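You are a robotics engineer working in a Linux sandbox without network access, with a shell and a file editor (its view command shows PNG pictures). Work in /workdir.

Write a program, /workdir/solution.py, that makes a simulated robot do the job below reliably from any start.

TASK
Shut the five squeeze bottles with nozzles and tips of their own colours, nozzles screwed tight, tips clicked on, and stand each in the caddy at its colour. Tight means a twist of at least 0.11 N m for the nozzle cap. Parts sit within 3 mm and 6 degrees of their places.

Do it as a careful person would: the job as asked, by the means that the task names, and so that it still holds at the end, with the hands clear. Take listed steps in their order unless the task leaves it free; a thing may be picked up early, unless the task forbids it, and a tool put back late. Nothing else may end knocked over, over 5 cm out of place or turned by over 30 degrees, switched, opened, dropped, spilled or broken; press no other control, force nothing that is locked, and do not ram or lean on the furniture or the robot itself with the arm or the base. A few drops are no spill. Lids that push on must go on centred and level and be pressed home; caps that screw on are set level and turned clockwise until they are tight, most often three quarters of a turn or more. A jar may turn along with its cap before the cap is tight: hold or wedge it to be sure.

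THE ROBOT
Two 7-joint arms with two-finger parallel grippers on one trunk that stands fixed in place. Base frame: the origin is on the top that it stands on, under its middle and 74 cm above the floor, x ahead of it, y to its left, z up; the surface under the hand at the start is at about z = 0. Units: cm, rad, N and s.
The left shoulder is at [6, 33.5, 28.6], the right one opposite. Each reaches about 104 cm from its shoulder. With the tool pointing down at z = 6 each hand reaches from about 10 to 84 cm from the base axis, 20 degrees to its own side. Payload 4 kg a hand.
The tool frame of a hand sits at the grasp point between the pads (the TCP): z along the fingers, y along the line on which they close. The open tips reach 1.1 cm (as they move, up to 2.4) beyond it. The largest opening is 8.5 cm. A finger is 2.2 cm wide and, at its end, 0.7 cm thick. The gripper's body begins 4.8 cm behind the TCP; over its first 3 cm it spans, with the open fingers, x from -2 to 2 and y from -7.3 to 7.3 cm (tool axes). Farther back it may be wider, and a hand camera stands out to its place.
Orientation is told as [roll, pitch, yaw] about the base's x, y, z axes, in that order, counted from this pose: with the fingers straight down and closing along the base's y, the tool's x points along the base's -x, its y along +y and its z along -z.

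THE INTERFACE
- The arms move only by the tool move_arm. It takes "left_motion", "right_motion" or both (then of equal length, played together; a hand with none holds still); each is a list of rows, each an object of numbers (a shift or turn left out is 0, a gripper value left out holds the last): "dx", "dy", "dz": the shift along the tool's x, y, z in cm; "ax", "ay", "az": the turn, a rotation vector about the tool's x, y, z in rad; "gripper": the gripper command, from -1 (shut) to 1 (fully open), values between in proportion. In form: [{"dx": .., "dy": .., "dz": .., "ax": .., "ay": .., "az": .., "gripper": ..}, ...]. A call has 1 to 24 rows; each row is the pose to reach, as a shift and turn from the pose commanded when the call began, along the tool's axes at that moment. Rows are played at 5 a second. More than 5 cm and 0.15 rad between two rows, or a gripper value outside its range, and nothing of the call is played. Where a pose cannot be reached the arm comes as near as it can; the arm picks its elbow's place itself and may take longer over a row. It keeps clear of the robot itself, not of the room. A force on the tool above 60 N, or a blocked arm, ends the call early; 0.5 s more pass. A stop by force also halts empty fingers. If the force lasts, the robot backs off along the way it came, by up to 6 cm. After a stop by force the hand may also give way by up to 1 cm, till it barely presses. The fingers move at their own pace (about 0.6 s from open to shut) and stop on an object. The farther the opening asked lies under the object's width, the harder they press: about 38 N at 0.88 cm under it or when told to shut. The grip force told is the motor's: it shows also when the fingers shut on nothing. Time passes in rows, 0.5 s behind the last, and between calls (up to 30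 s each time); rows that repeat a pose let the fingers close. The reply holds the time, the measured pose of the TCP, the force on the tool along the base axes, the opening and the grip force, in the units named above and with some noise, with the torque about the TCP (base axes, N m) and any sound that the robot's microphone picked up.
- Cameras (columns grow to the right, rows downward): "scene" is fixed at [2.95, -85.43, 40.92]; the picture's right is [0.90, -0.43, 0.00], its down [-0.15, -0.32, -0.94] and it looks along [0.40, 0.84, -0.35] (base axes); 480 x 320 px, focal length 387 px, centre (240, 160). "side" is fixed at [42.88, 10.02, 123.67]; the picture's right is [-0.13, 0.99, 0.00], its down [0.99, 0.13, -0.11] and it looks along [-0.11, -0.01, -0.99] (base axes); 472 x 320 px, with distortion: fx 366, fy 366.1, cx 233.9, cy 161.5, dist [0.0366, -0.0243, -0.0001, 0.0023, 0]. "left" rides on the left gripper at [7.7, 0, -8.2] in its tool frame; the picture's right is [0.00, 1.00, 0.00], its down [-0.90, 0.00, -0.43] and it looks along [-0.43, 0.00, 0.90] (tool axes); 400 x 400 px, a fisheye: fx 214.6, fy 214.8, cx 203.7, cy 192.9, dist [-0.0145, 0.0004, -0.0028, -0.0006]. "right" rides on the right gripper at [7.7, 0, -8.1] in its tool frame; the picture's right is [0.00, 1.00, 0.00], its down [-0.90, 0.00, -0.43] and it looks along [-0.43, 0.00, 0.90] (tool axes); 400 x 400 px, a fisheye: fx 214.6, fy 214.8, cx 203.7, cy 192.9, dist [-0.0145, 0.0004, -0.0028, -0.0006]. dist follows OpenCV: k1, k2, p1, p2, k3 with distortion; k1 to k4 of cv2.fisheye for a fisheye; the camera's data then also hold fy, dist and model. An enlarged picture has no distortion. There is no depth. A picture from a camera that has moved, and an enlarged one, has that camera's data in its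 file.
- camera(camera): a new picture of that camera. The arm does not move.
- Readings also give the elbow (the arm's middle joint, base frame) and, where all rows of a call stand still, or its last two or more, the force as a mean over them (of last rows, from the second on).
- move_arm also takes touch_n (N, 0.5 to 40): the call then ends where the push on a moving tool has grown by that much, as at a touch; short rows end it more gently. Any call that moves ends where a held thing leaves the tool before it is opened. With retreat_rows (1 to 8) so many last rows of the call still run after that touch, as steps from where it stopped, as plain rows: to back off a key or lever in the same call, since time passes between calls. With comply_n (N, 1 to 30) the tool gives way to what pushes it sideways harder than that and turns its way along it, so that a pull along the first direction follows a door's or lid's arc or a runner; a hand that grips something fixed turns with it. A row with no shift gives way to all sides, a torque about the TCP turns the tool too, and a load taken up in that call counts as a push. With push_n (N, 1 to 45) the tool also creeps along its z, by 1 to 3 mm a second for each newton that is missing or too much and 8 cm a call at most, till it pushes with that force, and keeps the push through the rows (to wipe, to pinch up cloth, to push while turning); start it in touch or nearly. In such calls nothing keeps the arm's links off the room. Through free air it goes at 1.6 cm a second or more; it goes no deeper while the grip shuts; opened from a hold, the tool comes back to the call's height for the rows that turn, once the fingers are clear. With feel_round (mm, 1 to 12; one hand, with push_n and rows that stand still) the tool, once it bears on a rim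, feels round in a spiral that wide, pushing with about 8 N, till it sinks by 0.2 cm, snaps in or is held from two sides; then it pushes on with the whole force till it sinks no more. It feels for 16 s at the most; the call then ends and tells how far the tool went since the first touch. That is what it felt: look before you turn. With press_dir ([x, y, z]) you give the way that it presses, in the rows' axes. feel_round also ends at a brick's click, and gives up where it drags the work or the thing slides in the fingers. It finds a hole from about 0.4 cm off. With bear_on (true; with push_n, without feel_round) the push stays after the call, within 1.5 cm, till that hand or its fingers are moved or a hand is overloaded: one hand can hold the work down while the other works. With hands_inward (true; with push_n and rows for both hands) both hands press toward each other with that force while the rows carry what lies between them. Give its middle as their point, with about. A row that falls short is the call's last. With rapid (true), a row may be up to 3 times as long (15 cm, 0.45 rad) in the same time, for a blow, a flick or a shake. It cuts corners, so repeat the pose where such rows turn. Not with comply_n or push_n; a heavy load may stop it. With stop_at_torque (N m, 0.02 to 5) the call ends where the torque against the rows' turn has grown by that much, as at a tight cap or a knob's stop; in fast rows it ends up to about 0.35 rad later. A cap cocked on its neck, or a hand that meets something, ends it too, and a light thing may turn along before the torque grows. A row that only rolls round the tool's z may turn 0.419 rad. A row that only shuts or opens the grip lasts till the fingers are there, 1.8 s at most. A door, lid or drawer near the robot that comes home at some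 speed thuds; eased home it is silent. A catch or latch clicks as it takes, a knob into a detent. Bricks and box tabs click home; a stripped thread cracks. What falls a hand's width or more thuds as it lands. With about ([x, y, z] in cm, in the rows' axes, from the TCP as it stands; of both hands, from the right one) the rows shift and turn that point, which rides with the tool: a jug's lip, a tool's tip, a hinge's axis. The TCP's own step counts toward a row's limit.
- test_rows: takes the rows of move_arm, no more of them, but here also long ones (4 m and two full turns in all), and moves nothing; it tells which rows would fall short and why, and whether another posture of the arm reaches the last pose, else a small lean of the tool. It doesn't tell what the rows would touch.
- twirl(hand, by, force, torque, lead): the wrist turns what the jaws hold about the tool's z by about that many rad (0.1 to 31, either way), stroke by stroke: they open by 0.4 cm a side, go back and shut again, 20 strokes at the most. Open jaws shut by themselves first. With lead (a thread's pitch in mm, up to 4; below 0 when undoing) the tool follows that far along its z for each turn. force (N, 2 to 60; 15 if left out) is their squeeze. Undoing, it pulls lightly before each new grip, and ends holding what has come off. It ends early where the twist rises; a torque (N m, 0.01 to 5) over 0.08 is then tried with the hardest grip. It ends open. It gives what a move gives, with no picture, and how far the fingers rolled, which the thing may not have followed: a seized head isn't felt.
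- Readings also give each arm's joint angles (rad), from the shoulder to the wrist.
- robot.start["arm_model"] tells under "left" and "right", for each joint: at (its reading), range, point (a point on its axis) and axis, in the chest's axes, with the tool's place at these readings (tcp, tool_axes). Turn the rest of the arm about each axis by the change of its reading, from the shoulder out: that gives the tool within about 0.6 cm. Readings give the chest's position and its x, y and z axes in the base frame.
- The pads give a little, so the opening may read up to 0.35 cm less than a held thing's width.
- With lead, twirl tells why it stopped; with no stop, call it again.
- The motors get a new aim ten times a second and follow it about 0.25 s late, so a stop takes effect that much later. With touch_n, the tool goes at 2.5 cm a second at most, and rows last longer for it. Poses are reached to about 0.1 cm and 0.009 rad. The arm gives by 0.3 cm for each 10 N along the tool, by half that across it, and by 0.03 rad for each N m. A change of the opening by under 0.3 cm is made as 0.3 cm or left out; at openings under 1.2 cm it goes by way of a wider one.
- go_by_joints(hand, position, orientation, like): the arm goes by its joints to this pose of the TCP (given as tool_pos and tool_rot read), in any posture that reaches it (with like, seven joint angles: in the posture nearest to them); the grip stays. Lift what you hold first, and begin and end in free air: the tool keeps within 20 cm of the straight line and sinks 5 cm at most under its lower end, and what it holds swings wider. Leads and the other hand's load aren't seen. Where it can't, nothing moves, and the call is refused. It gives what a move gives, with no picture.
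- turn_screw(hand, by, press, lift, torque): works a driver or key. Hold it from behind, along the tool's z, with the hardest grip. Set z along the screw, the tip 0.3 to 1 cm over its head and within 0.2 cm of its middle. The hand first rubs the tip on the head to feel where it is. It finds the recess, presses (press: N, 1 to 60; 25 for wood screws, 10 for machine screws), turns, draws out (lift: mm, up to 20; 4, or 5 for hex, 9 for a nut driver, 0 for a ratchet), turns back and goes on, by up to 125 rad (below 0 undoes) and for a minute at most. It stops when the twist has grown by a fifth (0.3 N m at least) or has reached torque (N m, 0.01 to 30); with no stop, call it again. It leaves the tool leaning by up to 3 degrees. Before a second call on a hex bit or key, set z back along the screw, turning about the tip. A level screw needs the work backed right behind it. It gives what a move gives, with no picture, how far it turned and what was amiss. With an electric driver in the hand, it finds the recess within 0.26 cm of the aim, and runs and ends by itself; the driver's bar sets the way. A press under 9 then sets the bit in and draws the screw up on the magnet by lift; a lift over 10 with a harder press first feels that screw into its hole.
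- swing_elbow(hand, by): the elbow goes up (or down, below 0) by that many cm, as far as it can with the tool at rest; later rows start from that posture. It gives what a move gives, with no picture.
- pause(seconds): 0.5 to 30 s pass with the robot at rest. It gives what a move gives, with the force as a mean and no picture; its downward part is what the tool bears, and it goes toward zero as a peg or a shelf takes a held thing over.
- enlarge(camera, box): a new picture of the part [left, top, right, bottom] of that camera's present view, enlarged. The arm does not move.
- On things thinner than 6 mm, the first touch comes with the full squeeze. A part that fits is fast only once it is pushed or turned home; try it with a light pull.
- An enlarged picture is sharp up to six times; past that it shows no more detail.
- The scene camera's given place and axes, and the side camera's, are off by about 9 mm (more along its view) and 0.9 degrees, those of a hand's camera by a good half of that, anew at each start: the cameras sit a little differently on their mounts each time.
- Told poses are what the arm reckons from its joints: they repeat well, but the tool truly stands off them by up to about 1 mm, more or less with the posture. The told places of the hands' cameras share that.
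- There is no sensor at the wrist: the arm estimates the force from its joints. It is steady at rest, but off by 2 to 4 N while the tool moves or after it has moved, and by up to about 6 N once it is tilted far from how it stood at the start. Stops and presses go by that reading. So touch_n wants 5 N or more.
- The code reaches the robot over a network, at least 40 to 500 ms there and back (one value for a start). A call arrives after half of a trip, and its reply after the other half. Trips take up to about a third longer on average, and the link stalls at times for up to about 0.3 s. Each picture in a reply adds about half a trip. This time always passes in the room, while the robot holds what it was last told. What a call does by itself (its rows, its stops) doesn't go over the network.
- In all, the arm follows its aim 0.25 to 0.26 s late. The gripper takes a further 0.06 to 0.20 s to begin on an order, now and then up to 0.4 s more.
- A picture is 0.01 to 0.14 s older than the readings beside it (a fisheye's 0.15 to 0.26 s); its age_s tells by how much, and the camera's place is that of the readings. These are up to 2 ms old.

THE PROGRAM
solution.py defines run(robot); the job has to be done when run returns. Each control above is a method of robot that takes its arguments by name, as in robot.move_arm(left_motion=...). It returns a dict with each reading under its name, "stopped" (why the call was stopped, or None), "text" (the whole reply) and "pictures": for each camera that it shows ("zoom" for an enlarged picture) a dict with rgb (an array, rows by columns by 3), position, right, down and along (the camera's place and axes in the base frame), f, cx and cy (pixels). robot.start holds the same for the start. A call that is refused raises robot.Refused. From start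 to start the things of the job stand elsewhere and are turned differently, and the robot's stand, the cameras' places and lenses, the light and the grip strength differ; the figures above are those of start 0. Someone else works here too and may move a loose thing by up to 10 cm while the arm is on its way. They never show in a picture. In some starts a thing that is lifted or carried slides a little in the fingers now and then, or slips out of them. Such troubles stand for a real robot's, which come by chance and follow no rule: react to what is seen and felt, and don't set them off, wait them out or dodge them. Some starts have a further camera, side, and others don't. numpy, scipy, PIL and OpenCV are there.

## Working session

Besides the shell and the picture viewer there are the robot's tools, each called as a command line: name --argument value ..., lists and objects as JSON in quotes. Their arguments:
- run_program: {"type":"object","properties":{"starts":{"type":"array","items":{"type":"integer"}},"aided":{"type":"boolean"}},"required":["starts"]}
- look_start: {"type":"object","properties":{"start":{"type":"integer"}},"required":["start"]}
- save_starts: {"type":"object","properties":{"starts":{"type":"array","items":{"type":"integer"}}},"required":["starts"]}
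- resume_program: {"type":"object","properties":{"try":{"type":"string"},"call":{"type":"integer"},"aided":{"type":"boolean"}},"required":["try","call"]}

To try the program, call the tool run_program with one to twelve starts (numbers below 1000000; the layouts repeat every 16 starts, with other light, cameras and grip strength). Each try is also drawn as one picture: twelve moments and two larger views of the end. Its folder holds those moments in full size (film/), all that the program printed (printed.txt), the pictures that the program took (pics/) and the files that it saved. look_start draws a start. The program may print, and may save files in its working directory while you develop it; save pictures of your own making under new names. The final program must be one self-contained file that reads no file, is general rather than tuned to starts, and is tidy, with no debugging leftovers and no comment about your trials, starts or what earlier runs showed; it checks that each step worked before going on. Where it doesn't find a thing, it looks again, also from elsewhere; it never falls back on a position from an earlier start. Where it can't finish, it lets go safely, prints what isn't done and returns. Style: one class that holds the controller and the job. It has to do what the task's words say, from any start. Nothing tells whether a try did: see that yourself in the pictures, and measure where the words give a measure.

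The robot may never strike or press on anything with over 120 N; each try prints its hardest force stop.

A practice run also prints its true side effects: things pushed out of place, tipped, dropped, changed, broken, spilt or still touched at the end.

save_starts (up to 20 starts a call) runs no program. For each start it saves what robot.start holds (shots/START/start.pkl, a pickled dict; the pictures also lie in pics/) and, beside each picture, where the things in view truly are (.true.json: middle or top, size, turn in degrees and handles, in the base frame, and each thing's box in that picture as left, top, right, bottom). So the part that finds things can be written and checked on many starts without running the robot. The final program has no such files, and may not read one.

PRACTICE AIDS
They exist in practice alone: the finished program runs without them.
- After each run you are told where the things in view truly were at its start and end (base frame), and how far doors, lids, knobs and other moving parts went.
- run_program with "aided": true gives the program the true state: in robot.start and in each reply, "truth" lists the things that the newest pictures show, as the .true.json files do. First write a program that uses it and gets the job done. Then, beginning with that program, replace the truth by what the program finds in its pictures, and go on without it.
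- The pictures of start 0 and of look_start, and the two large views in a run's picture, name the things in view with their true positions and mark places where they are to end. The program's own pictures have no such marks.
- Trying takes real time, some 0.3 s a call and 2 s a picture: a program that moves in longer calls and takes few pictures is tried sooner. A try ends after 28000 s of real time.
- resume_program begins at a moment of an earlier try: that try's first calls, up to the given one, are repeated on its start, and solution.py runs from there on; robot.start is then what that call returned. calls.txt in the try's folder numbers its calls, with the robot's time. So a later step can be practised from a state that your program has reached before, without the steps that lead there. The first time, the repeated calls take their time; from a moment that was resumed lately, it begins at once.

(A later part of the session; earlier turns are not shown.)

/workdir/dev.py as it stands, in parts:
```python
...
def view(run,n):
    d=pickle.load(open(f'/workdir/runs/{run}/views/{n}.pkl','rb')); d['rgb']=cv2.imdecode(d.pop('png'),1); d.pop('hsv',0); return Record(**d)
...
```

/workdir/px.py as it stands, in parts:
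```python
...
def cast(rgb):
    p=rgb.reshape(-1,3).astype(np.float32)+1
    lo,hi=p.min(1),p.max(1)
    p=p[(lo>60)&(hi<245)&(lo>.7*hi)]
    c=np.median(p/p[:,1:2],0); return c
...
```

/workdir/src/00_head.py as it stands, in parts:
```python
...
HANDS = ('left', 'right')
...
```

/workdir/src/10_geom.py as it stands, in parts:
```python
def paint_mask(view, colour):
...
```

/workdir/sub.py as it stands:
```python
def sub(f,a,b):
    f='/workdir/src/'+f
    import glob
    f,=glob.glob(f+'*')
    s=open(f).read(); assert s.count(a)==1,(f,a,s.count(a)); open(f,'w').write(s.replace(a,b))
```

```bash
cd /workdir && cat src/50_job.py
```

```text
    # ------------------------------------------------------------------ work on the bottle in the left hand

    def plan_beside_left(self, held, point, up, offsets, opening, wound_back=False):
        """Poses of the right hand that put its load at the point, shifted by each offset, clear of the holding left hand.

        A wrist that is wound back has room for a long clockwise turn.
        """
        holding = self.joints('left') if self.left_is_ready() else self.postures('left', [HOLD_POSE])[0][0]
        options = []
        for spin in np.arange(24) * np.pi / 12:
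            pose = self.placing(held, point, up, spin)
            poses = [shifted(pose, offset * up) for offset in offsets]
            joints, costs = self.postures('right', poses)
            if len(joints) and self.hand_room(np.array(poses), opening).min() > 1:
                camera = unit((carried(pose, LENS[None])[0] - point) * [1, 1, 0])
                options.append((costs[0] + 1.5 * abs(camera @ HOLD_POSE[:3, 2]) ** 2 + 3 * wound_back * max(0, 2.1 - joints[0, 6]), spin, poses))
        theirs = cKDTree(carried(self.forward('left', holding)[0], np.concatenate(hand_points(5.5))))
        for _, _, poses in sorted(options, key=lambda option: option[:2]):
            if theirs.query(carried(np.array(poses), np.concatenate(hand_points(opening))).reshape(-1, 3))[0].min() > .65:
                return poses
        return None

    def left_is_ready(self):
        return np.linalg.norm(self.error_to('left', HOLD_POSE)[0]) < 3

    def present_bottle(self):
        if not self.left_is_ready():
            self.travel('left', [HOLD_POSE], together=True)

    def expected_bottle(self):
        return self.load('left') if self.left_is_ready() else moved(self.held['left'], HOLD_POSE)

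    def look_with_both(self, point, radius):
        return [self.close_view(hand, point, radius) for hand in HANDS]

    def fit_to_both(self, things, views, leeways, camera_leeway=.12):
        """A held bottle and a part, if any, as both cameras show them; the larger the leeway, the more the right one counts."""
        fitted, share = self.track(things, views, leeways, camera_leeway, slides=(1.2, 2.2))
        if share < .35:
            raise Setback(f'the {things[0].colour} bottle does not look as it should')
        return fitted

    def sits_on(self, bottle, state):
        """Whether the left camera shows that part on the bottle in its hand."""
        kind, height = state
        part = thing_of(kind, bottle.colour, bottle.base + height * bottle.axis, bottle.axis)
        (seen,), share = self.track([part], [self.close_view('left', bottle.base + 11.5 * bottle.axis, 6)], [(.15, .15, .02)])
        return share > .45 and np.linalg.norm(seen.base - part.base) < 1

    def look_at_work(self):
        """Looks at the bottle in the left hand; gives the part that the right hand holds over it, or else its topmost part.

        The pads keep the bottle's middle in place, but it may turn between them.
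        """
        bottle, part = self.load('left'), self.held['right'] and self.load('right')
        mounted, leeways = bottle.mounted, [(.04, .2, .015), (.2, .2, .03)]
        views = self.look_with_both(bottle.base + 11.5 * bottle.axis, 6)
        if part:
            bottle, part = self.fit_to_both([bottle, part], views, leeways)
        else:
            bottle, = self.fit_to_both([bottle], views, [(.04, .2, .04)])
            if mounted:
                bottle, part = self.fit_to_both(taken_apart(bottle), views, leeways)
        if mounted and not self.held['right']:
            height, aside = off_axis(part.base, bottle)
            if not self.sits_on(bottle, mounted[-1]) or np.linalg.norm(aside) > .6 or abs(height - mounted[-1][1]) > 1.2:
                if mounted[-1] in (LOOSE_NOZZLE, LOOSE_TIP):
                    self.part_fell_off(self.held['left'], WORK_FOOT)
                raise Setback(f'the {part.colour} {part.kind} is not on the bottle')
        bottle.mounted = mounted
        self.take_hold('left', bottle)
        return part

    def lay_out_parts(self, colour):
        """While both hands are free, finds the parts of that colour and brings them within the right hand's reach."""
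        for key in [key for key in (('nozzle', colour), ('tip', colour)) if key in self.things]:
            with contextlib.suppress(OutOfReach):
                if key in self.lost:
                    self.search(key)
                if self.grasp_cost(['right'], key, self.things) > 7:
                    self.rearrange(['right'], key, anyhow)

    def hold_up_lying(self, colour):
        """The left hand picks the bottle up by its waist and holds it upright."""
        def by_waist(hand, held):
            bottle = moved(held, HOLD_POSE)
            return bottle.axis[2] > .995 and np.linalg.norm(bottle.base - WORK_FOOT) < .5

        if self.fetch(['left'], ('bottle', colour), by_waist):
            self.travel('left', [HOLD_POSE])
            self.at_work = True
            self.check_load('left')

    def hold_up_standing(self, colour):
        """The right hand fetches the bottle and hands it to the left one."""
        def handover(hand, held):
            return -.75 > held.axis[2] and self.plan_beside_left(held, WORK_FOOT, UP, (0, 8), 5.6)

        if not self.fetch(['right'], ('bottle', colour), handover):
            return
        poses = self.plan_beside_left(self.held['right'], WORK_FOOT, UP, (0, 8), 5.6)
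        if not poses:
            raise Setback('the bottle cannot be handed over')
        self.travel('right', poses)
        self.travel('left', [backed(HOLD_POSE, 7), HOLD_POSE], together=True)
        self.grip('left', 7)
        for back in (4, 0):
            bottle = self.load('right')
            bottle, = self.fit_to_both([bottle], self.look_with_both(middle(bottle) + bottle.axis, 9), [(.1, .1, .015)], .04)
            self.take_hold('right', bottle)
            if angle_between(bottle.axis, UP) > .05 or np.linalg.norm(bottle.base - WORK_FOOT) > .15:
                self.go('right', self.aligned('right', WORK_FOOT, UP), .1)
            self.go('left', backed(HOLD_POSE, back), .1)
        if not self.close_on('left', 2 * RADIUS['bottle']):
            raise Setback('the left hand did not get the bottle')
        self.take_hold('left', self.load('right'))
        self.held['right'], self.at_work = None, True
        self.grip('right', self.opening('right') + 1.5)
        self.go('right', backed(self.tool('right'), 8))
        self.look_at_work()

    def aligned(self, hand, point, up):
        """The nearest tool pose that has the load's base at the point and its axis along up."""
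        load = self.load(hand)
        rotation = turn_between(load.axis, up)
        return pose_of(point - rotation @ load.base, rotation) @ self.tool(hand)

    def mount(self, state, colour):
        """Sets a nozzle on the bottle's neck, or a tip on the nozzle's spout, and lets go."""
        kind, seat = state
        mouth = LENGTH['bottle'] if kind == 'nozzle' else TIGHT_NOZZLE[1] + LENGTH['nozzle']
        opening = 2 * RADIUS[kind] + 1.4

        def plan(held):
            bottle = self.expected_bottle()
            if held.axis[2] > .15 or abs(held.axis[1]) > .3:
                return None
            return self.plan_beside_left(held, bottle.base + seat * bottle.axis, bottle.axis, (11, mouth - seat + 1.5, 0), opening)

        if (kind, colour) in self.lost and self.sits_on(self.load('left'), state):
            self.lost.remove((kind, colour))
            del self.things[kind, colour]
            return self.held['left'].mounted.append(state)
        if not self.fetch(['right'], (kind, colour), lambda hand, held: plan(held)):
            return
        poses = plan(self.held['right'])
        if not poses:
            raise Setback(f'the {kind} cannot be set on with this grasp')
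        self.travel('right', poses, together=True)
        self.present_bottle()
        self.go('right', poses[1])
        for play in (.08, 0., .3):
            self.line_up(mouth, play)
            bottle, self.snapped = self.load('left'), False
            if self.feel('right', self.aligned('right', bottle.base + (seat - .25) * bottle.axis, bottle.axis), .1) < .62 * (mouth - seat):
                break
            self.go('right', shifted(self.tool('right'), 1.5 * bottle.axis))
        else:
            raise Setback(f'the {colour} {kind} does not go on')
        self.held['right'] = None
        self.held['left'].mounted.append(CLICKED_TIP if self.snapped and kind == 'tip' else state)
        self.grip('right', opening)
        self.go('right', shifted(self.tool('right'), 6 * bottle.axis))

    def line_up(self, mouth, play):
        """Brings the part in the right hand just over the mouth at that height on the bottle.

        Shadows blur the part's sides, so it counts as lying off the middle of the pads by that play at the most.
        """
        for _ in range(4):
            self.take_hold('right', self.look_at_work())
            self.held['right'] = between_pads(self.held['right'], play)
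            bottle, part = self.load('left'), self.load('right')
            along, aside = off_axis(part.base, bottle)
            if np.linalg.norm(aside) < .12 and along < mouth + 1 and angle_between(part.axis, bottle.axis) < .06:
                break
            self.go('right', self.aligned('right', bottle.base + (mouth + .55) * bottle.axis, bottle.axis), .06)

    def grasp_top(self, by_nozzle, wound_back=False):
        """The right hand takes hold of the bottle in the left one from above, by its nozzle or by its body."""
        def grasp(bottle, azimuth=0.):
            return self.from_top(thing_of('bottle', bottle.colour, bottle.base, bottle.axis,
                                          [TIGHT_NOZZLE] if by_nozzle else bottle.mounted), azimuth)

        bottle = self.expected_bottle()
        pose, width = grasp(bottle)
        poses = self.plan_beside_left(moved(bottle, np.linalg.inv(pose)), bottle.base, bottle.axis, (11, 6, 0), width + 1.8, wound_back)
        if not poses:
            raise Setback('the right hand cannot reach the top of the bottle')
        self.travel('right', poses, together=True)
        self.present_bottle()
        self.grip('right', width + 1.8)
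        self.go('right', poses[1])
        self.look_at_work()
        pose = grasp(self.load('left'), azimuth_of(self.tool('right')[:3, 0]))[0]
        self.go('right', backed(pose, 5), .08)
        if self.feel('right', pose, .4) > .3 or not self.close_on('right', width):
            raise Setback('the right hand did not get hold of the top of the bottle')

    def turn_nozzle(self, angle, rows, sink=0., **options):
        """Turns the right hand clockwise and follows the thread; tells why it was stopped, if it was."""
        motion = [{'az': turned, 'dz': sink + turned * THREAD_PITCH / (2 * np.pi)} for turned in np.linspace(0, angle, rows).tolist()]
        return self.call('move_arm', right_motion=motion, **options)['stopped']

    def twist(self):
        """The clockwise twist on the nozzle as both arms reckon it, apart from a constant error."""
        return (self.reading['right_moment'][2] - self.reading['left_moment'][2]) / 2

    def screw_on(self):
        """Turns the nozzle stroke by stroke, until it is felt to be tight and seen to be down the thread.

        The wrist eases off after a stop, so a short last turn draws the nozzle up again.
        """
        for stroke in range(7):
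            self.grasp_top(by_nozzle=True, wound_back=True)
            tight = stroke > 3
            if self.turn_nozzle(STROKE, 24, sink=.15, stop_at_torque=TIGHTENING_TORQUE):
                eased = self.twist()
                self.turn_nozzle(.25, 6)
                tight |= self.twist() - eased > .2
            self.grip('right', 2 * RADIUS['nozzle'] + 1.8)
            self.go('right', backed(self.tool('right'), 6))
            if tight:
                self.held['left'].mounted = [TIGHT_NOZZLE]
                nozzle, bottle = self.look_at_work(), self.load('left')
                if off_axis(nozzle.base, bottle)[0] < TIGHT_NOZZLE[1] + .2 and angle_between(nozzle.axis, bottle.axis) < .08:
                    return self.go('right', backed(self.tool('right'), 7))
                self.held['left'].mounted = [LOOSE_NOZZLE]
        raise Setback('the nozzle is not tight yet')

    def set_aside(self):
        """The right hand takes the bottle from the left one and stands it on the table."""
        self.grasp_top(by_nozzle=TIGHT_NOZZLE in self.held['left'].mounted)
        self.take_hold('right', self.load('left'))
        self.held['left'], self.at_work = None, False
        self.grip('left', 7)
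        self.go('left', backed(self.tool('left'), 7))
        self.put_down('right')

    # ------------------------------------------------------------------ work on the table

    def press_tip(self, colour):
        """Presses the tip with the shut fingers, harder step by step, until it clicks."""
        def straight_down(hand, held):
            return held.axis[2] < -.99

        key = 'bottle', colour
        grasp = self.approach(HANDS, key, straight_down) or self.rearrange(HANDS, key, straight_down)
        if not grasp or LOOSE_TIP not in self.things[key].mounted:
            return
        hand, bottle = grasp.hand, self.things[key]
        contact = pose_of(bottle.base + (LOOSE_TIP[1] + LENGTH['tip'] + finger_reach(0)) * UP, grasp.pose[:3, :3])
        self.go(hand, backed(contact, 2), .08)
        self.grip(hand, 0)
        self.snapped = False
        self.feel(hand, backed(contact, -.7), .12)
        present = self.error_to(hand, contact)[0][2] > -.5
        for force in (14, 22, 30, 38, 45):
            if present and not self.snapped:
                self.call('move_arm', **{f'{hand}_motion': [{}] * 7}, push_n=force)
        self.go(hand, backed(contact, 3))
        if not present:
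            self.part_fell_off(bottle, bottle.base)
        if not self.snapped:
            raise Setback(f'the {colour} tip did not click')
        bottle.mounted[-1] = CLICKED_TIP

    def plan_standing(self, hand, held, colour):
        """Poses that take the held bottle from over the caddy down into its hole; None if there are none."""
        floor = self.seat(colour)
        options = []
        for spin in np.arange(24) * np.pi / 12:
            pose = self.placing(held, floor, UP, spin)
            poses = [shifted(pose, rise * UP) for rise in (17, 10, 4, 0)] + [backed(pose, 9)]
            room = [self.hand_room(np.array(poses + [backed(pose, 4)]), opening).min() > 0 for opening in (4.4, 5.2)]
            costs = self.postures(hand, poses)[1]
            if room[0] and len(costs):
                camera = unit((carried(pose, LENS[None])[0] - floor) * [1, 1, 0]) @ self.caddy.pose[:3, 1]
                options.append((costs[0] + abs(camera + .75) + (not room[1]), spin, poses))
        return min(options, key=lambda option: option[:2])[2] if options else None

    def seat(self, colour):
        return self.hole(self.caddy.pose, self.caddy.slots[colour]) - (CADDY_SIZE[2] - CADDY_FLOOR) * UP

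    def in_caddy(self, colour):
        key = 'bottle', colour
        if key in self.lost or key not in self.things:
            return False
        bottle = self.things[key]
        return CLICKED_TIP in bottle.mounted and bottle.axis[2] > .99 and np.linalg.norm(bottle.base - self.seat(colour)) < .8

    def sight_hole(self, hand, colour):
        """Sets the caddy's place right by the rim of this colour's hole; tells whether that hole is there."""
        hole = self.hole(self.caddy.pose, self.caddy.slots[colour])
        view = self.close_view(hand, hole, 7.5)
        origins, rays = self.rays(view, self.project(view, hole + HOLE_RADIUS * CIRCLE))
        bottles = [self.load(hand)] + [thing for key, thing in self.things.items() if key[0] == 'bottle' and key not in self.lost]
        ring = CIRCLE[np.min([ray_distance(origins, rays, b.base, b.axis, painted_pieces(b)) for b in bottles], 0) > .3]
        if len(ring) < 14:
            return False
        centre = hole
        for span, width in ((1.2, .25), (.2, .08)):
            centres = centre + np.array(list(itertools.product(*[np.linspace(-span, span, 21)] * 2, [0])))
            contrast = self.rim_contrast([view], centres, width, ring)
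            centre = centres[np.argmax(contrast)]
        pose = shifted(self.caddy.pose, centre - hole)
        if contrast.max() < .15 or self.coverage(view, colour, self.label(pose, self.caddy.slots[colour])) < .3:
            return False
        self.caddy.pose = pose
        return True

    def stand_in_caddy(self, colour):
        hand = self.fetch(HANDS, ('bottle', colour), lambda hand, held: held.axis[2] < -.6 and self.plan_standing(hand, held, colour))
        if not hand:
            return
        poses = self.plan_standing(hand, self.held[hand], colour)
        if not poses:
            raise Setback('the hole cannot be reached with this grasp')
        self.travel(hand, poses)
        for rise in (11, 4):
            if not self.sight_hole(hand, colour):
                raise Setback(f'the {colour} hole is not where it was', self.seat(colour))
            self.check_load(hand)
            self.go(hand, self.aligned(hand, self.seat(colour) + rise * UP, UP), .06)
        target = self.aligned(hand, self.seat(colour) - .3 * UP, UP)
        if self.feel(hand, target, .2) > .6:
            self.call('move_arm', **{f'{hand}_motion': [{}] * 6}, push_n=12, feel_round=4, press_dir=(-self.tool(hand)[2, :3]).tolist())
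        if self.load(hand).base[2] > CADDY_FLOOR + .4:
            self.go(hand, shifted(self.tool(hand), 8 * UP))
            raise Setback(f'the {colour} bottle does not go into its hole', self.seat(colour))
        self.release(hand, 9)

    # ------------------------------------------------------------------ the job

    def advance(self, colour):
        """Takes the next step for this colour."""
        key = 'bottle', colour
        if self.at_work:
            mounted = self.held['left'].mounted
            if self.giving_up or len(mounted) == 2:
                self.set_aside()
            elif mounted == [LOOSE_NOZZLE]:
                self.screw_on()
            else:
                self.mount(LOOSE_TIP if mounted else LOOSE_NOZZLE, colour)
        elif key in self.lost:
            self.search(key)
        elif not stands(self.things[key]):
            self.lay_out_parts(colour)
            self.hold_up_lying(colour)
        elif CLICKED_TIP in self.things[key].mounted:
            self.stand_in_caddy(colour)
        elif LOOSE_TIP in self.things[key].mounted:
            self.press_tip(colour)
        else:
            self.lay_out_parts(colour)
            self.hold_up_standing(colour)

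    def among_things(self, hand):
        """Whether the fingers are down by the table or by the other hand's load."""
        tcp, other = self.tool(hand)[:3, 3], OTHER[hand]
        return tcp[2] < 19 or bool(self.held[other] and np.linalg.norm(surface(self.load(other), 1.) - tcp, axis=1).min() < 5)

    def recover(self, setback):
        """Backs the empty hands off, takes stock, and puts down all but the bottle that is held for work."""
        for hand in HANDS:
            if not self.held[hand] and self.among_things(hand):
                self.grip(hand, min(self.opening(hand) + 1.2, FULL_OPENING))
                self.move(hand, backed(self.tool(hand), 7))
        if setback.place is not None:
            self.take_stock(setback.place)
        for hand in ('right', 'left'):
            if self.held[hand] and not (hand == 'left' and self.at_work):
                self.put_down(hand)

    def empty_hands(self):
        """The last resort: lowers each load from where it is until it rests, and lets go."""
        for hand in HANDS:
            with contextlib.suppress(Setback):
                while self.held[hand]:
                    if self.feel(hand, shifted(self.tool(hand), -5 * UP), .25) > .5:
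                        self.release(hand, 7)

    def finish(self, colour):
        """Works on one colour until it is done, or too much has gone wrong with it."""
        self.giving_up, setbacks, pending = False, 0, None
        for steps in range(50):
            try:
                if pending:
                    self.recover(pending)
                    pending = None
                if self.in_caddy(colour) or (self.giving_up and not self.at_work):
                    return
                self.advance(colour)
            except Setback as setback:
                print(f'{colour}: {setback}')
                setbacks, pending = setbacks + 1, setback
                self.giving_up |= isinstance(setback, OutOfReach)
            self.giving_up |= setbacks > 7 or steps > 35
            if setbacks > 12:
                break
        self.empty_hands()

    def run(self):
        try:
            self.first_look()
            for _ in range(3):
                for colour in self.order():
                    self.finish(colour)
                self.take_stock(self.caddy.pose[:3, 3])
                if not self.undone():
                    break
                self.update(self.survey())
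            for hand in HANDS:
                self.make_way(hand)
        except (Setback, ValueError) as trouble:
            print(f'stopped: {trouble}')
            self.empty_hands()
        undone = self.undone()
        print('not done: ' + ', '.join(undone) if undone else 'all five bottles are shut and stand in the caddy')

    def order(self):
        """The colours still to do, in a handy order.

        First come those with parts that a full caddy would hem in, then standing bottles and those near the middle.
        """
        full = self.things | {colour: thing_of('bottle', colour, self.seat(colour), UP, [TIGHT_NOZZLE, CLICKED_TIP]) for colour in COLOURS}

        def priority(colour):
            if ('bottle', colour) in self.lost:
                return np.inf
            bottle = self.things['bottle', colour]
            hemmed_in = any(self.grasp_cost(HANDS, key, full) > 1.5 + self.grasp_cost(HANDS, key, self.things)
                            for key in self.things.keys() - self.lost if key[1] == colour)
            return np.linalg.norm(bottle.base - WORK_FOOT) + 40 * (not stands(bottle)) - 100 * hemmed_in
        return sorted(self.undone(), key=priority)

    def undone(self):
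        return [colour for colour in COLOURS if not self.in_caddy(colour)]


def run(robot):
    BottleJob(robot).run()
```

```bash
cd /workdir && cat px.py t62.py raw.py t59.py
```

```text
from raw import *
D=pickle.load(open('px0.pkl','rb'))+pickle.load(open('px1.pkl','rb'))
def cast(rgb):
    p=rgb.reshape(-1,3).astype(np.float32)+1
    lo,hi=p.min(1),p.max(1)
    p=p[(lo>60)&(hi<245)&(lo>.7*hi)]
    c=np.median(p/p[:,1:2],0); return c
CAST={}
for run in RUNS:
    j,V=any_views(run) if 0 else (raw_job(run) if run.startswith('038') else job_of(run),None)
    for h in HANDS: CAST[run,h]=cast(j.fisheye[h]['rgb'])
def hsv(p): return cv2.cvtColor(np.float32(p)[None]/255,cv2.COLOR_RGB2HSV)[0]
from px import *
from collections import defaultdict
OLD={'pink':([(-38,.36),(2,.36)],[(-55,.22),(0,.22)]),'yellow':([(47,.45),(80,.45)],[(50,.34),(80,.34)]),'orange':([(7,.45),(26.5,.45)],[(7,.4),(30,.4)]),'teal':([(160,.36),(200,.36)],[(160,.22),(200,.22)]),'purple':([(248,.29),(318,.29)],[(255,.25),(300,.25)])}
NEW={'pink':([(-52,.45),(-42,.34),(4,.36)],[(-63,.18),(0,.22)]),
 'yellow':([(47,.45),(82,.45)],[(54,.5),(58,.4),(62,.3),(82,.3)]),
 'orange':([(7,.45),(23,.45),(26.5,.56),(28,.8)],[(7,.4),(29,.4),(33,.56),(40,.52),(53,.42)]),
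 'teal':([(160,.36),(202,.36)],[(160,.22),(200,.22)]),
 'purple':([(244,.36),(250,.29),(308,.29)],[(250,.25),(297,.22)])}
mean=np.array([1,1,1.02])
def classify(px,L,gain):
    burnt=px.max(1)>247
    x=hsv(np.where(px>247,px,np.minimum(px/gain,255)) if 0 else np.where(burnt[:,None],px,px/gain)); out=[]
    for c,lims in L.items():
        m=[x[:,1]>np.interp((x[:,0]-l[0][0])%360+l[0][0],*np.transpose(l),right=2) for l in lims]
        out.append(np.where(burnt,m[1],m[0])&(px.max(1)>25))
    return np.array(out)
def report(L,wb):
    R=defaultdict(list); F=defaultdict(list)
    for run,h,vi,val,px in D:
        px=np.float32(px); m=classify(px,L,CAST[run,h]/mean if wb else 1)
        if val in(5,6,7):
            for k,c in enumerate(L): F[c,val,run,h].append(m[k])
        elif val<16 and len(px)>30: R[list(L)[val%8],val//8,run,h].append(m[val%8].mean())
    for c in L:
        for kind in (0,1):
            r=sorted((np.mean(v),k[2][-4:]+k[3][0]) for k,v in R.items() if k[:2]==(c,kind) and len(v)>2)
            print(f'{c:7s}',('part ','label')[kind],'mean %.3f'%np.mean([a for a,_ in r]),' '.join(f'{b}:{a:.2f}' for a,b in r[:5]),end=' | FP ')
            val=(6,5)[kind]; f=sorted(((np.concatenate(v).mean(),k[2][-4:]+k[3][0]) for k,v in F.items() if k[:2]==(c,val)),reverse=True)
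            print(('board','caddy')[kind],' '.join(f'{b}:{a:.3f}' for a,b in f[:3]))
if __name__=='__main__':
    for L,wb in ((OLD,0),(NEW,0),(NEW,1)): report(L,wb); print()
"""Views of un-aided runs, rebuilt from their pictures."""
from dev import *
import json,os
def pic(run,n):
    f=f'/workdir/runs/{run}/pics/{n:03d}_zoom'
    d=json.load(open(f+'.json')); d['rgb']=util.rd(f+'.png'); return d
def numbers(run): return sorted(int(f.split('_')[0]) for f in os.listdir(f'/workdir/runs/{run}/pics') if f.endswith('zoom.png'))
def groups(run):
    ns=numbers(run); out=[]; k=0
    C=[json.load(open(f'/workdir/runs/{run}/pics/{n:03d}_zoom.json')) for n in ns]
    while k<len(ns):
        tile=k+3<len(ns) and all(np.abs(np.subtract(C[k+i]['position'],C[k]['position'])).max()<.1 for i in range(4)) and C[k]['cx']>350 or k+3<len(ns) and C[k]['cx']>350 and C[k]['cy']>350
        out.append(ns[k:k+4] if tile else [ns[k]]); k+=len(out[-1])
    return out
def ortho_axes(d):
    P=camera_pose(d); u,_,vt=np.linalg.svd(P[:3,:3]); P[:3,:3]=u@vt; return P
def wide(run,ns,hand):
    size,f=840,500.; joined=np.zeros((size,size,3),np.uint8)
    for (sx,sy),n in zip(itertools.product((-1,1),(-1,1)),ns):
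        t=pic(run,n); scale=f/t['f']; warp=np.c_[scale*np.eye(2),size/2-scale*np.array([t['cx'],t['cy']])]
        part=np.s_[(sy>0)*size//2:(1+(sy>0))*size//2,(sx>0)*size//2:(1+(sx>0))*size//2]
        joined[part]=cv2.warpAffine(t['rgb'],warp,(size,size))[part]
    return Record(hand=hand,rgb=joined,f=f,centre=np.full(2,size/2),told=ortho_axes(t),number=ns[0])
def close(run,n,hand):
    t=pic(run,n); return Record(hand=hand,rgb=t['rgb'],f=t['f'],centre=np.array([t['cx'],t['cy']]),told=ortho_axes(t),hands=[],number=n)
def first_views(run):
    G=[g for g in groups(run)][:14]
    return [wide(run,g,'right' if k<7 else 'left') for k,g in enumerate(G)]
def raw_job(run):
    r=Fake(); r.start=util.load(run.split('start')[1]); return BottleJob(r)
def raw_look(run):
    j=raw_job(run); V=first_views(run); j.survey=lambda: V
    f=f'/workdir/runs/{run}/cal.pkl'
    if os.path.exists(f): j.lens_error,P=pickle.load(open(f,'rb'))
    else:
        P=j.calibrate(V); pickle.dump((j.lens_error,P),open(f,'wb'))
    j.calibrate=lambda v: P
    j.first_look(); return j,V

def any_views(run):
    if run.startswith('038'): return raw_job(run),first_views(run)
    return job_of(run),[view(run,n) for n in range(1,15)]
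def any_look(run,change=None,cached=True):
    j,V=any_views(run)
    if change: V=[change(v) for v in V]
    j.survey=lambda: V
    f=f'/workdir/runs/{run}/cal.pkl'
    if os.path.exists(f) and cached: j.lens_error,P=pickle.load(open(f,'rb'))
    else:
        P=j.calibrate(V)
        if cached: pickle.dump((j.lens_error,P),open(f,'wb'))
    j.calibrate=lambda v: P
    j.first_look(); return j,V
RUNS=[os.path.basename(d) for p in ('033','037','038','046') for d in sorted(glob.glob(f'/workdir/runs/{p}_*'))]
def layout(run): return int(run.split('start')[1])%16
from raw import *
for run in RUNS[int(sys.argv[1])::2]:
    try: j,V=any_look(run)
    except Exception as e: print(run,'EXC',repr(e),flush=True); continue
    pickle.dump((j.things,j.lost,j.caddy,j.lens_error,np.float16(j.furniture)),open(f'ref/{run}.pkl','wb'))
    print(run,layout(run),j.lost,flush=True)
```

```bash
cd /workdir && export OMP_NUM_THREADS=1 OPENBLAS_NUM_THREADS=1 && cp -r ref ref_old && cat sub.py dev.py mk.sh && grep -n "paint_mask\|COLOURS\[" src/*.py && cat src/90_debug.py
```

```text
def sub(f,a,b):
    f='/workdir/src/'+f
    import glob
    f,=glob.glob(f+'*')
    s=open(f).read(); assert s.count(a)==1,(f,a,s.count(a)); open(f,'w').write(s.replace(a,b))
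import glob,pickle,time,sys
from util import save,mosaic
exec(''.join(open(f).read() for f in sorted(glob.glob('/workdir/src/[0-8]*.py'))))
np.set_printoptions(precision=2,suppress=True,linewidth=220)
class Fake:
    Refused=KeyError
def data(f):
    D=pickle.load(open(f,'rb')); r=Fake(); r.start=D['start']; j=BottleJob(r)
    return j,[Record(**v) for v in D['wide']],[(t,[Record(**v) for v in vs]) for t,vs in D['close']],D['truth']
FILES=sorted(glob.glob('/workdir/runs/01[56]_*/data.pkl'))
def overlay(j,v,things,size=400,width=.25):
    im=v.rgb.copy(); k=size/len(im); im=cv2.resize(im,(size,size),interpolation=cv2.INTER_AREA if k<1 else cv2.INTER_CUBIC)
    if not hasattr(v,'hands'): v.hands=[]
    def dots(P,c):
        for p in ((j.project(v,P)+.5)*k).astype(int):
            if (p>=0).all() and (p<size).all(): im[p[1],p[0]]=c
    for col in {t.colour for t in things}:
        th=[t for t in things if t.colour==col]
        L,n=j.edges(v,th,width); dots(L[:,:3]+10*L[:,3:6],(0,255,0)); dots(j.silhouette(v,th)[0],(255,0,0))
    return im
import util
def view(run,n):
    d=pickle.load(open(f'/workdir/runs/{run}/views/{n}.pkl','rb')); d['rgb']=cv2.imdecode(d.pop('png'),1); d.pop('hsv',0); return Record(**d)
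def job_of(run):
    r=Fake(); r.start=pickle.load(open(f'/workdir/runs/{run}/views/start.pkl','rb')); return BottleJob(r)
def look(run,cached=True):
    import os
    j=job_of(run); V=[view(run,n) for n in range(1,15)]; j.survey=lambda: V
    f=f'/workdir/runs/{run}/cal.pkl'
    if cached and os.path.exists(f):
        j.lens_error,P=pickle.load(open(f,'rb')); j.calibrate=lambda v: P
    else:
        P=j.calibrate(V); pickle.dump((j.lens_error,P),open(f,'wb')); j.calibrate=lambda v: P
    j.first_look(); return j,V
def ortho(j,W):
    O=np.array([np.stack([j.from_above(v,v.rgb[...,k].astype('f4'),.9) for k in range(3)],-1) for v in W]); O[O.max(-1)<60]=np.nan
    with warnings.catch_warnings():
        warnings.simplefilter('ignore'); O=np.nan_to_num(np.nanmedian(O,0)).astype('u1')
    for lv,col in ((.5,(255,0,0)),(1.45,(0,0,255))):
        cv2.drawContours(O,cv2.findContours(np.uint8(j.furniture>lv),cv2.RETR_LIST,cv2.CHAIN_APPROX_NONE)[0],-1,col,1)
    return O[130:540,130:930]
NAME={'bottle': 'squeeze bottle', 'nozzle': 'nozzle cap', 'tip': 'tip cap'}
def state(run,n):
    j=job_of(run); vars(j).update(pickle.load(open(f'/workdir/runs/{run}/views/state{n}.pkl','rb'))); j.failures={h:[] for h in HANDS}; j.redraw(); return j
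class Kinematic:
    """A robot that only moves."""
    class Refused(Exception): pass
    def __init__(s,j): s.j=j; s.calls=0; s.mingap=9
    def put(s,hand,q):
        j=s.j; r=dict(j.reading); P=j.forward(hand,q)[0]
        r[f'{hand}_joint angles']=list(q); r[f'{hand}_tool_pos']=list(P[:3,3])
        with warnings.catch_warnings():
            warnings.simplefilter('ignore'); r[f'{hand}_tool_rot']=list(Rotation.from_matrix(P[:3,:3]@FINGERS_DOWN).as_euler('xyz'))
        r['stopped']=None; j.reading=r; s.calls+=1
        if max(np.linalg.norm(j.tool(h)[:3,3]-WORK_FOOT-8*UP) for h in HANDS)>14: s.mingap=min(s.mingap,j.arm_gap(hand,q))
        return r
    def go_by_joints(s,hand,position,orientation,like):
        s.mingap=min(s.mingap,s.j.arm_gap(hand,between([s.j.joints(hand),np.array(like)])))
        return s.put(hand,np.array(like))
    def move_arm(s,**k):
        j=s.j; hand='left' if 'left_motion' in k else 'right'; P0=j.tool(hand); r=j.reading
        for row in k[f'{hand}_motion']:
            if 'gripper' in row: r=dict(j.reading); r[f'{hand}_gripper_width']=(row['gripper']+1)*4.25; r['stopped']=None; j.reading=r; continue
            P=P0@pose_of([row.get(a,0) for a in ('dx','dy','dz')],turn([row.get(a,0) for a in ('ax','ay','az')]))
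            o=j.inverse(hand,P[None])[0]; r=s.put(hand,o[np.argmin(np.abs(o-j.joints(hand)).sum(1))])
        return r
def fresh(run,n=None):
    import os
    ns=sorted(int(f[5:-4]) for f in os.listdir(f'/workdir/runs/{run}/views') if f.startswith('state'))
    j=state(run,ns[0] if n is None else max(k for k in ns if k<=n))
    if os.path.exists(f'/workdir/runs/{run}/room.pkl'):
        j.furniture=np.maximum(np.where((j.furniture==np.float32(.9))|(j.furniture==2),j.furniture,0),pickle.load(open(f'/workdir/runs/{run}/room.pkl','rb')))
    j.stand=job_of(run).stand; j.redraw(); j.robot=Kinematic(j); j.random=np.random.default_rng(0)
    for h in HANDS:
        if j.held[h]: j.reading=dict(j.reading); j.reading[f'{h}_gripper_width']=j.grip_width[h]
    return j
#!/bin/bash
# usage: mk.sh [extra file]  -> development build
cd /workdir; cat src/[0-9]*.py $1 > solution.py; python -m py_compile solution.py
src/10_geom.py:3:def paint_mask(view, colour):
src/30_see.py:80:            for contour in cv2.findContours(paint_mask(view, colour), cv2.RETR_EXTERNAL, cv2.CHAIN_APPROX_NONE)[0]:
src/30_see.py:138:        hue = np.radians(np.mean(COLOURS[things[0].colour][0][:2]))
src/30_see.py:369:        return paint_mask(view, colour)[pixels[inside, 1], pixels[inside, 0]].sum() / len(points)
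src/30_see.py:378:            plain &= 1 - cv2.dilate(np.max([paint_mask(view, colour) for colour in COLOURS], 0), np.ones((3, 3), np.uint8))


# ---- development only
import pickle, time, traceback, os
np.set_printoptions(precision=2, suppress=True, linewidth=220)
LOG = open('log.txt', 'w', buffering=1)
def log(*a): print(*a, file=LOG)
MAX_SETBACKS = 12
STATE = Record(quiet=False, setbacks=0, calls=0, truth={}, views=0, depth=0)
def show(t):
    return f'{t.kind[0]}:{t.colour} {t.base} {t.axis} {[h for _, h in t.mounted] or ""}' if t else 'None'
def truth_error(t):
    name = {'bottle': 'squeeze bottle', 'nozzle': 'nozzle cap', 'tip': 'tip cap'}[t.kind]
    c = t.base + t.axis * LENGTH[t.kind] / 2
    tt = [u for u in STATE.truth if u['name'] == name]
    if not tt: return ''
    u = min(tt, key=lambda u: np.linalg.norm(c - u['centre']))
    return f' err {c - u["centre"]} tilt {u["tilt"]}'
def brief(v):
    if isinstance(v, Record) and hasattr(v, 'kind'): return show(v) + truth_error(v)
    if isinstance(v, Record) and hasattr(v, 'rgb'): return f'v{getattr(v, "number", "")}'
    if isinstance(v, Record): return '{' + ' '.join(f'{k}={brief(x)}' for k, x in vars(v).items() if k not in ('poses', 'origins', 'rays', 'pixel', 'from_left')) + '}'
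    if isinstance(v, np.ndarray) and v.shape == (4, 4): return f'<{v[:3, 3]} x{v[:3, 0]} z{v[:3, 2]}>'
    if isinstance(v, np.ndarray) and v.size > 12: return 'array'
    if isinstance(v, (list, tuple)): return '[' + ', '.join(brief(x) for x in v) + ']'
    if isinstance(v, (float, np.floating)): return f'{v:.2f}'
    if callable(v): return ''
    return str(v)
def wrap(name, args=True, result=True):
    f = getattr(BottleJob, name)
    def g(self, *a, **k):
        head = f'{self.reading["clock"]:.0f}s #{STATE.calls} ' + ' ' * STATE.depth + name
        if args: log(head, brief(a)[1:-1][:args if args > 1 else 200])
        STATE.depth += 1
        try: r = f(self, *a, **k)
        finally: STATE.depth -= 1
        if result and r is not None or result == 2: log(head, '->', brief(r))
        return r
    setattr(BottleJob, name, g)
for n in 'first_look survey search rearrange put_down hold_up_lying hold_up_standing mount screw_on set_aside press_tip stand_in_caddy take_stock empty_hands recover finish release'.split(): wrap(n, 60, False)
for n in 'make_way choose_grasp examine fit_to_both feel close_on sight_hole find_caddy'.split(): wrap(n, False, 2)
wrap('travel', 80, False)
_call = BottleJob.call
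def call(self, control, **k):
    STATE.calls += 1
    try: r = _call(self, control, **k)
    except Setback as e:
        log(f'#{STATE.calls} refused' if isinstance(e, NoWay) else f'#{STATE.calls} !! {e}'); raise
    if r.get('truth'): STATE.truth = r['truth']
    if k.get('right_motion') and set(k['right_motion'][0]) == {'az', 'dz'}:
        log(f'#{STATE.calls} turn', self.last_moment, r['left_moment'][2], r['right_moment'][2], '%.2f' % self.twist(), r['right_tool_rot'][2], r['right_tool_pos'], (r['stopped'] or '')[:18])
    self.last_moment = self.reading['left_moment'][2]
    if r.get('heard') or control == 'twirl' or 'push_n' in k or (r.get('stopped') and 'touch_n' not in k):
        log(f'{r["clock"]:.0f}s #{STATE.calls} ** {control}', k.get('push_n', ''), r.get('heard'), r.get('stopped'), r.get('fingers rolled', ''), r['right_tool_pos'], r['right_force'], r['right_moment'])
    return r
BottleJob.call = call
os.makedirs('views', exist_ok=True)
_way = BottleJob.way
def way(self, hand, goal, gap):
    t = time.process_time(); r = _way(self, hand, goal, gap)
    if not r or len(r) > 2: log(f'#{STATE.calls} way {hand} gap {gap:.1f} corners {r and len(r)} cpu {time.process_time() - t:.0f}', self.joints(hand), goal, self.joints(OTHER[hand]))
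    return r
BottleJob.way = way
def keep(name):
    f = getattr(BottleJob, name)
    def g(self, *a):
        v = f(self, *a); STATE.views += 1; v.number = STATE.views
        d = {k: x for k, x in vars(v).items() if k not in ('rgb', 'masks')}
        d['png'] = cv2.imencode('.png', v.rgb)[1]; d['truth'] = STATE.truth; d['lens'] = self.lens_error
        d['held'] = {h: self.held[h] and self.load(h) for h in HANDS}; d['things'] = self.things; d['caddy'] = self.caddy
        pickle.dump(d, open(f'views/{v.number}.pkl', 'wb'))
        return v
    setattr(BottleJob, name, g)
keep('wide_view'); keep('close_view')
_fit = BottleJob.track
def fit(self, things, *a, **k):
    r = _fit(self, things, *a, **k)
    if not STATE.quiet: log(f'      fit v{STATE.views} share {r[1]:.2f}', *[f'{t.kind[0]} moved {middle(t) - middle(o)} {np.degrees(angle_between(t.axis, o.axis)):.1f}deg' for t, o in zip(r[0], things)])
    return r
BottleJob.track = fit
_examine = BottleJob.examine
def examine(self, *a):
    STATE.quiet = True
    try: return _examine(self, *a)
    finally: STATE.quiet = False
BottleJob.examine = examine
_update = BottleJob.update
def update(self, views):
    before = {k: t for k, t in self.things.items() if k not in self.lost}
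    _update(self, views)
    for k, t in self.things.items():
        if k in self.lost: log('    lost', k)
        elif before.get(k) is not t: log('    found', show(t))
BottleJob.update = update
_advance = BottleJob.advance
def advance(self, colour):
    pickle.dump({k: v for k, v in vars(self).items() if k not in ('robot', 'heights', 'swollen', 'reading')}, open(f'views/state{STATE.calls}.pkl', 'wb'))
    try: _advance(self, colour)
    except Setback as e:
        log('!! SETBACK', e); STATE.setbacks += 1
        if STATE.setbacks > MAX_SETBACKS: raise RuntimeError('too many setbacks')
        raise
BottleJob.advance = advance
def run(robot):
    job = BottleJob(robot)
    pickle.dump(robot.start, open('views/start.pkl', 'wb'))
    t = time.process_time()
    try: MAIN(job)
    except Exception as e: log(traceback.format_exc()); print('EXC', repr(e))
    print(f'clock {job.reading["clock"]:.0f} calls {STATE.calls} cpu {time.process_time() - t:.0f}')
MAIN = BottleJob.run
import builtins
_said = set()
def print(*a, **k):
    if 'file' in k: return builtins.print(*a, **k)
    if str(a) not in _said: _said.add(str(a)); builtins.print(*a)
```

```bash
cd /workdir && export OMP_NUM_THREADS=1 OPENBLAS_NUM_THREADS=1 && python - <<'E'
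from sub import sub
sub('00', """# Paint colours: lowest hue, highest hue and least saturation; then the same where the picture is burnt out
COLOURS = {'pink': ((-38, 2, .36), (-55, 0, .22)), 'yellow': ((47, 80, .45), (50, 80, .34)),
           'orange': ((7, 26.5, .45), (7, 30, .40)), 'teal': ((160, 200, .36), (160, 200, .22)),
           'purple': ((248, 318, .29), (255, 300, .25))}
""", """# Paint colours: the usual hue, and the least saturation by hue, both in plain and in burnt-out parts of a picture
COLOURS = {'pink': Record(hue=-20, plain={-52: .45, -42: .34, 4: .36}, burnt={-63: .18, 0: .22}),
           'yellow': Record(hue=63, plain={47: .45, 82: .45}, burnt={54: .5, 58: .4, 62: .3, 82: .3}),
           'orange': Record(hue=17, plain={7: .45, 23: .45, 26.5: .56, 28: .8}, burnt={7: .4, 29: .4, 33: .56, 40: .52, 53: .42}),
           'teal': Record(hue=180, plain={160: .36, 202: .36}, burnt={160: .22, 200: .22}),
           'purple': Record(hue=280, plain={244: .36, 250: .29, 308: .29}, burnt={250: .25, 297: .22})}
""")
sub('10', '''def paint_mask(view, colour):
    masks = vars(view).setdefault('masks', {})
    if not masks:
        smooth = cv2.GaussianBlur(view.rgb.astype(np.float32) / 255, (0, 0), .7)
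        hue, saturation, value = cv2.split(cv2.cvtColor(smooth, cv2.COLOR_RGB2HSV))
        for name, limits in COLOURS.items():
            plain, burnt = [((hue - low) % 360 < high - low) & (saturation > least) for low, high, least in limits]
            masks[name] = cv2.morphologyEx(np.uint8(np.where(value > .97, burnt, plain) & (value > .1)),
                                           cv2.MORPH_OPEN, np.ones((3, 3), np.uint8))
    return masks[colour]
''', '''def colour_cast(rgb):
    """A camera's gains for red, green and blue, from what is nearly grey in its picture."""
    pixels = rgb.reshape(-1, 3) + np.float32(1)
    low, high = pixels.min(1), pixels.max(1)
    grey = np.r_[pixels[(low > 60) & (high < 245) & (low > .7 * high)], np.ones((1, 3))]
    return np.float32(np.median(grey / grey[:, 1:2], 0) / [1, 1, 1.02])


def paint_masks(rgb, cast):
    """For each colour, where the picture shows it."""
    smooth = cv2.GaussianBlur(rgb.astype(np.float32) / 255, (0, 0), .7)
    burnt = smooth.max(-1) > .97
    hue, saturation, value = cv2.split(cv2.cvtColor(np.where(burnt[..., None], smooth, smooth / cast), cv2.COLOR_RGB2HSV))

    def within(limits):
        return saturation > np.interp((hue - min(limits)) % 360 + min(limits), list(limits), list(limits.values()), right=2)

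    return {colour: cv2.morphologyEx(np.uint8(np.where(burnt, within(paint.burnt), within(paint.plain)) & (value > .1)),
                                     cv2.MORPH_OPEN, np.ones((3, 3), np.uint8)) for colour, paint in COLOURS.items()}
''')
sub('20', """        self.lens_mount = {""", """        self.cast = {h: colour_cast(self.fisheye[h]['rgb']) for h in HANDS}
        self.lens_mount = {""")
sub('30', """    def blobs(self, view, colour):""", """    def paint_mask(self, view, colour):
        if 'masks' not in vars(view):
            view.masks = paint_masks(view.rgb, self.cast[view.hand])
        return view.masks[colour]

    def blobs(self, view, colour):""")
sub('30', "cv2.findContours(paint_mask(view", "cv2.findContours(self.paint_mask(view")
sub('30', "return paint_mask(view, colour)[", "return self.paint_mask(view, colour)[")
sub('30', "np.max([paint_mask(view", "np.max([self.paint_mask(view")
sub('30', "hue = np.radians(np.mean(COLOURS[things[0].colour][0][:2]))", "hue = np.radians(COLOURS[things[0].colour].hue)")
E
(python t59.py 0 > o1 2>&1 &  python t59.py 1 > o2 2>&1; wait); cat o1 o2
```

```text
033_start0 0 set()
033_start10 10 set()
033_start13 13 set()
033_start3 3 set()
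033_start5 5 set()
033_start8 8 set()
037_start14 14 set()
037_start16 0 set()
037_start19 3 set()
037_start25 9 set()
037_start30 14 set()
037_start41 9 set()
038_start2000 0 set()
038_start2002 2 set()
038_start2004 4 set()
038_start2006 6 set()
038_start2008 8 set()
038_start2010 10 set()
046_start3006 14 set()
046_start3040 0 set()
046_start3056 0 set()
046_start3069 13 set()
046_start3077 5 set()
046_start3082 10 set()
033_start1 1 set()
033_start11 11 set()
033_start2 2 set()
033_start4 4 set()
033_start7 7 set()
033_start9 9 set()
037_start15 15 set()
037_start17 1 set()
037_start22 6 set()
037_start28 12 set()
037_start31 15 set()
037_start44 12 set()
038_start2001 1 set()
038_start2003 3 set()
038_start2005 5 set()
038_start2007 7 set()
038_start2009 9 set()
038_start2011 11 set()
046_start3031 7 set()
046_start3044 4 set()
046_start3064 8 set()
046_start3073 EXC Setback('the caddy was not found')
046_start3081 9 set()
046_start3085 13 set()
```

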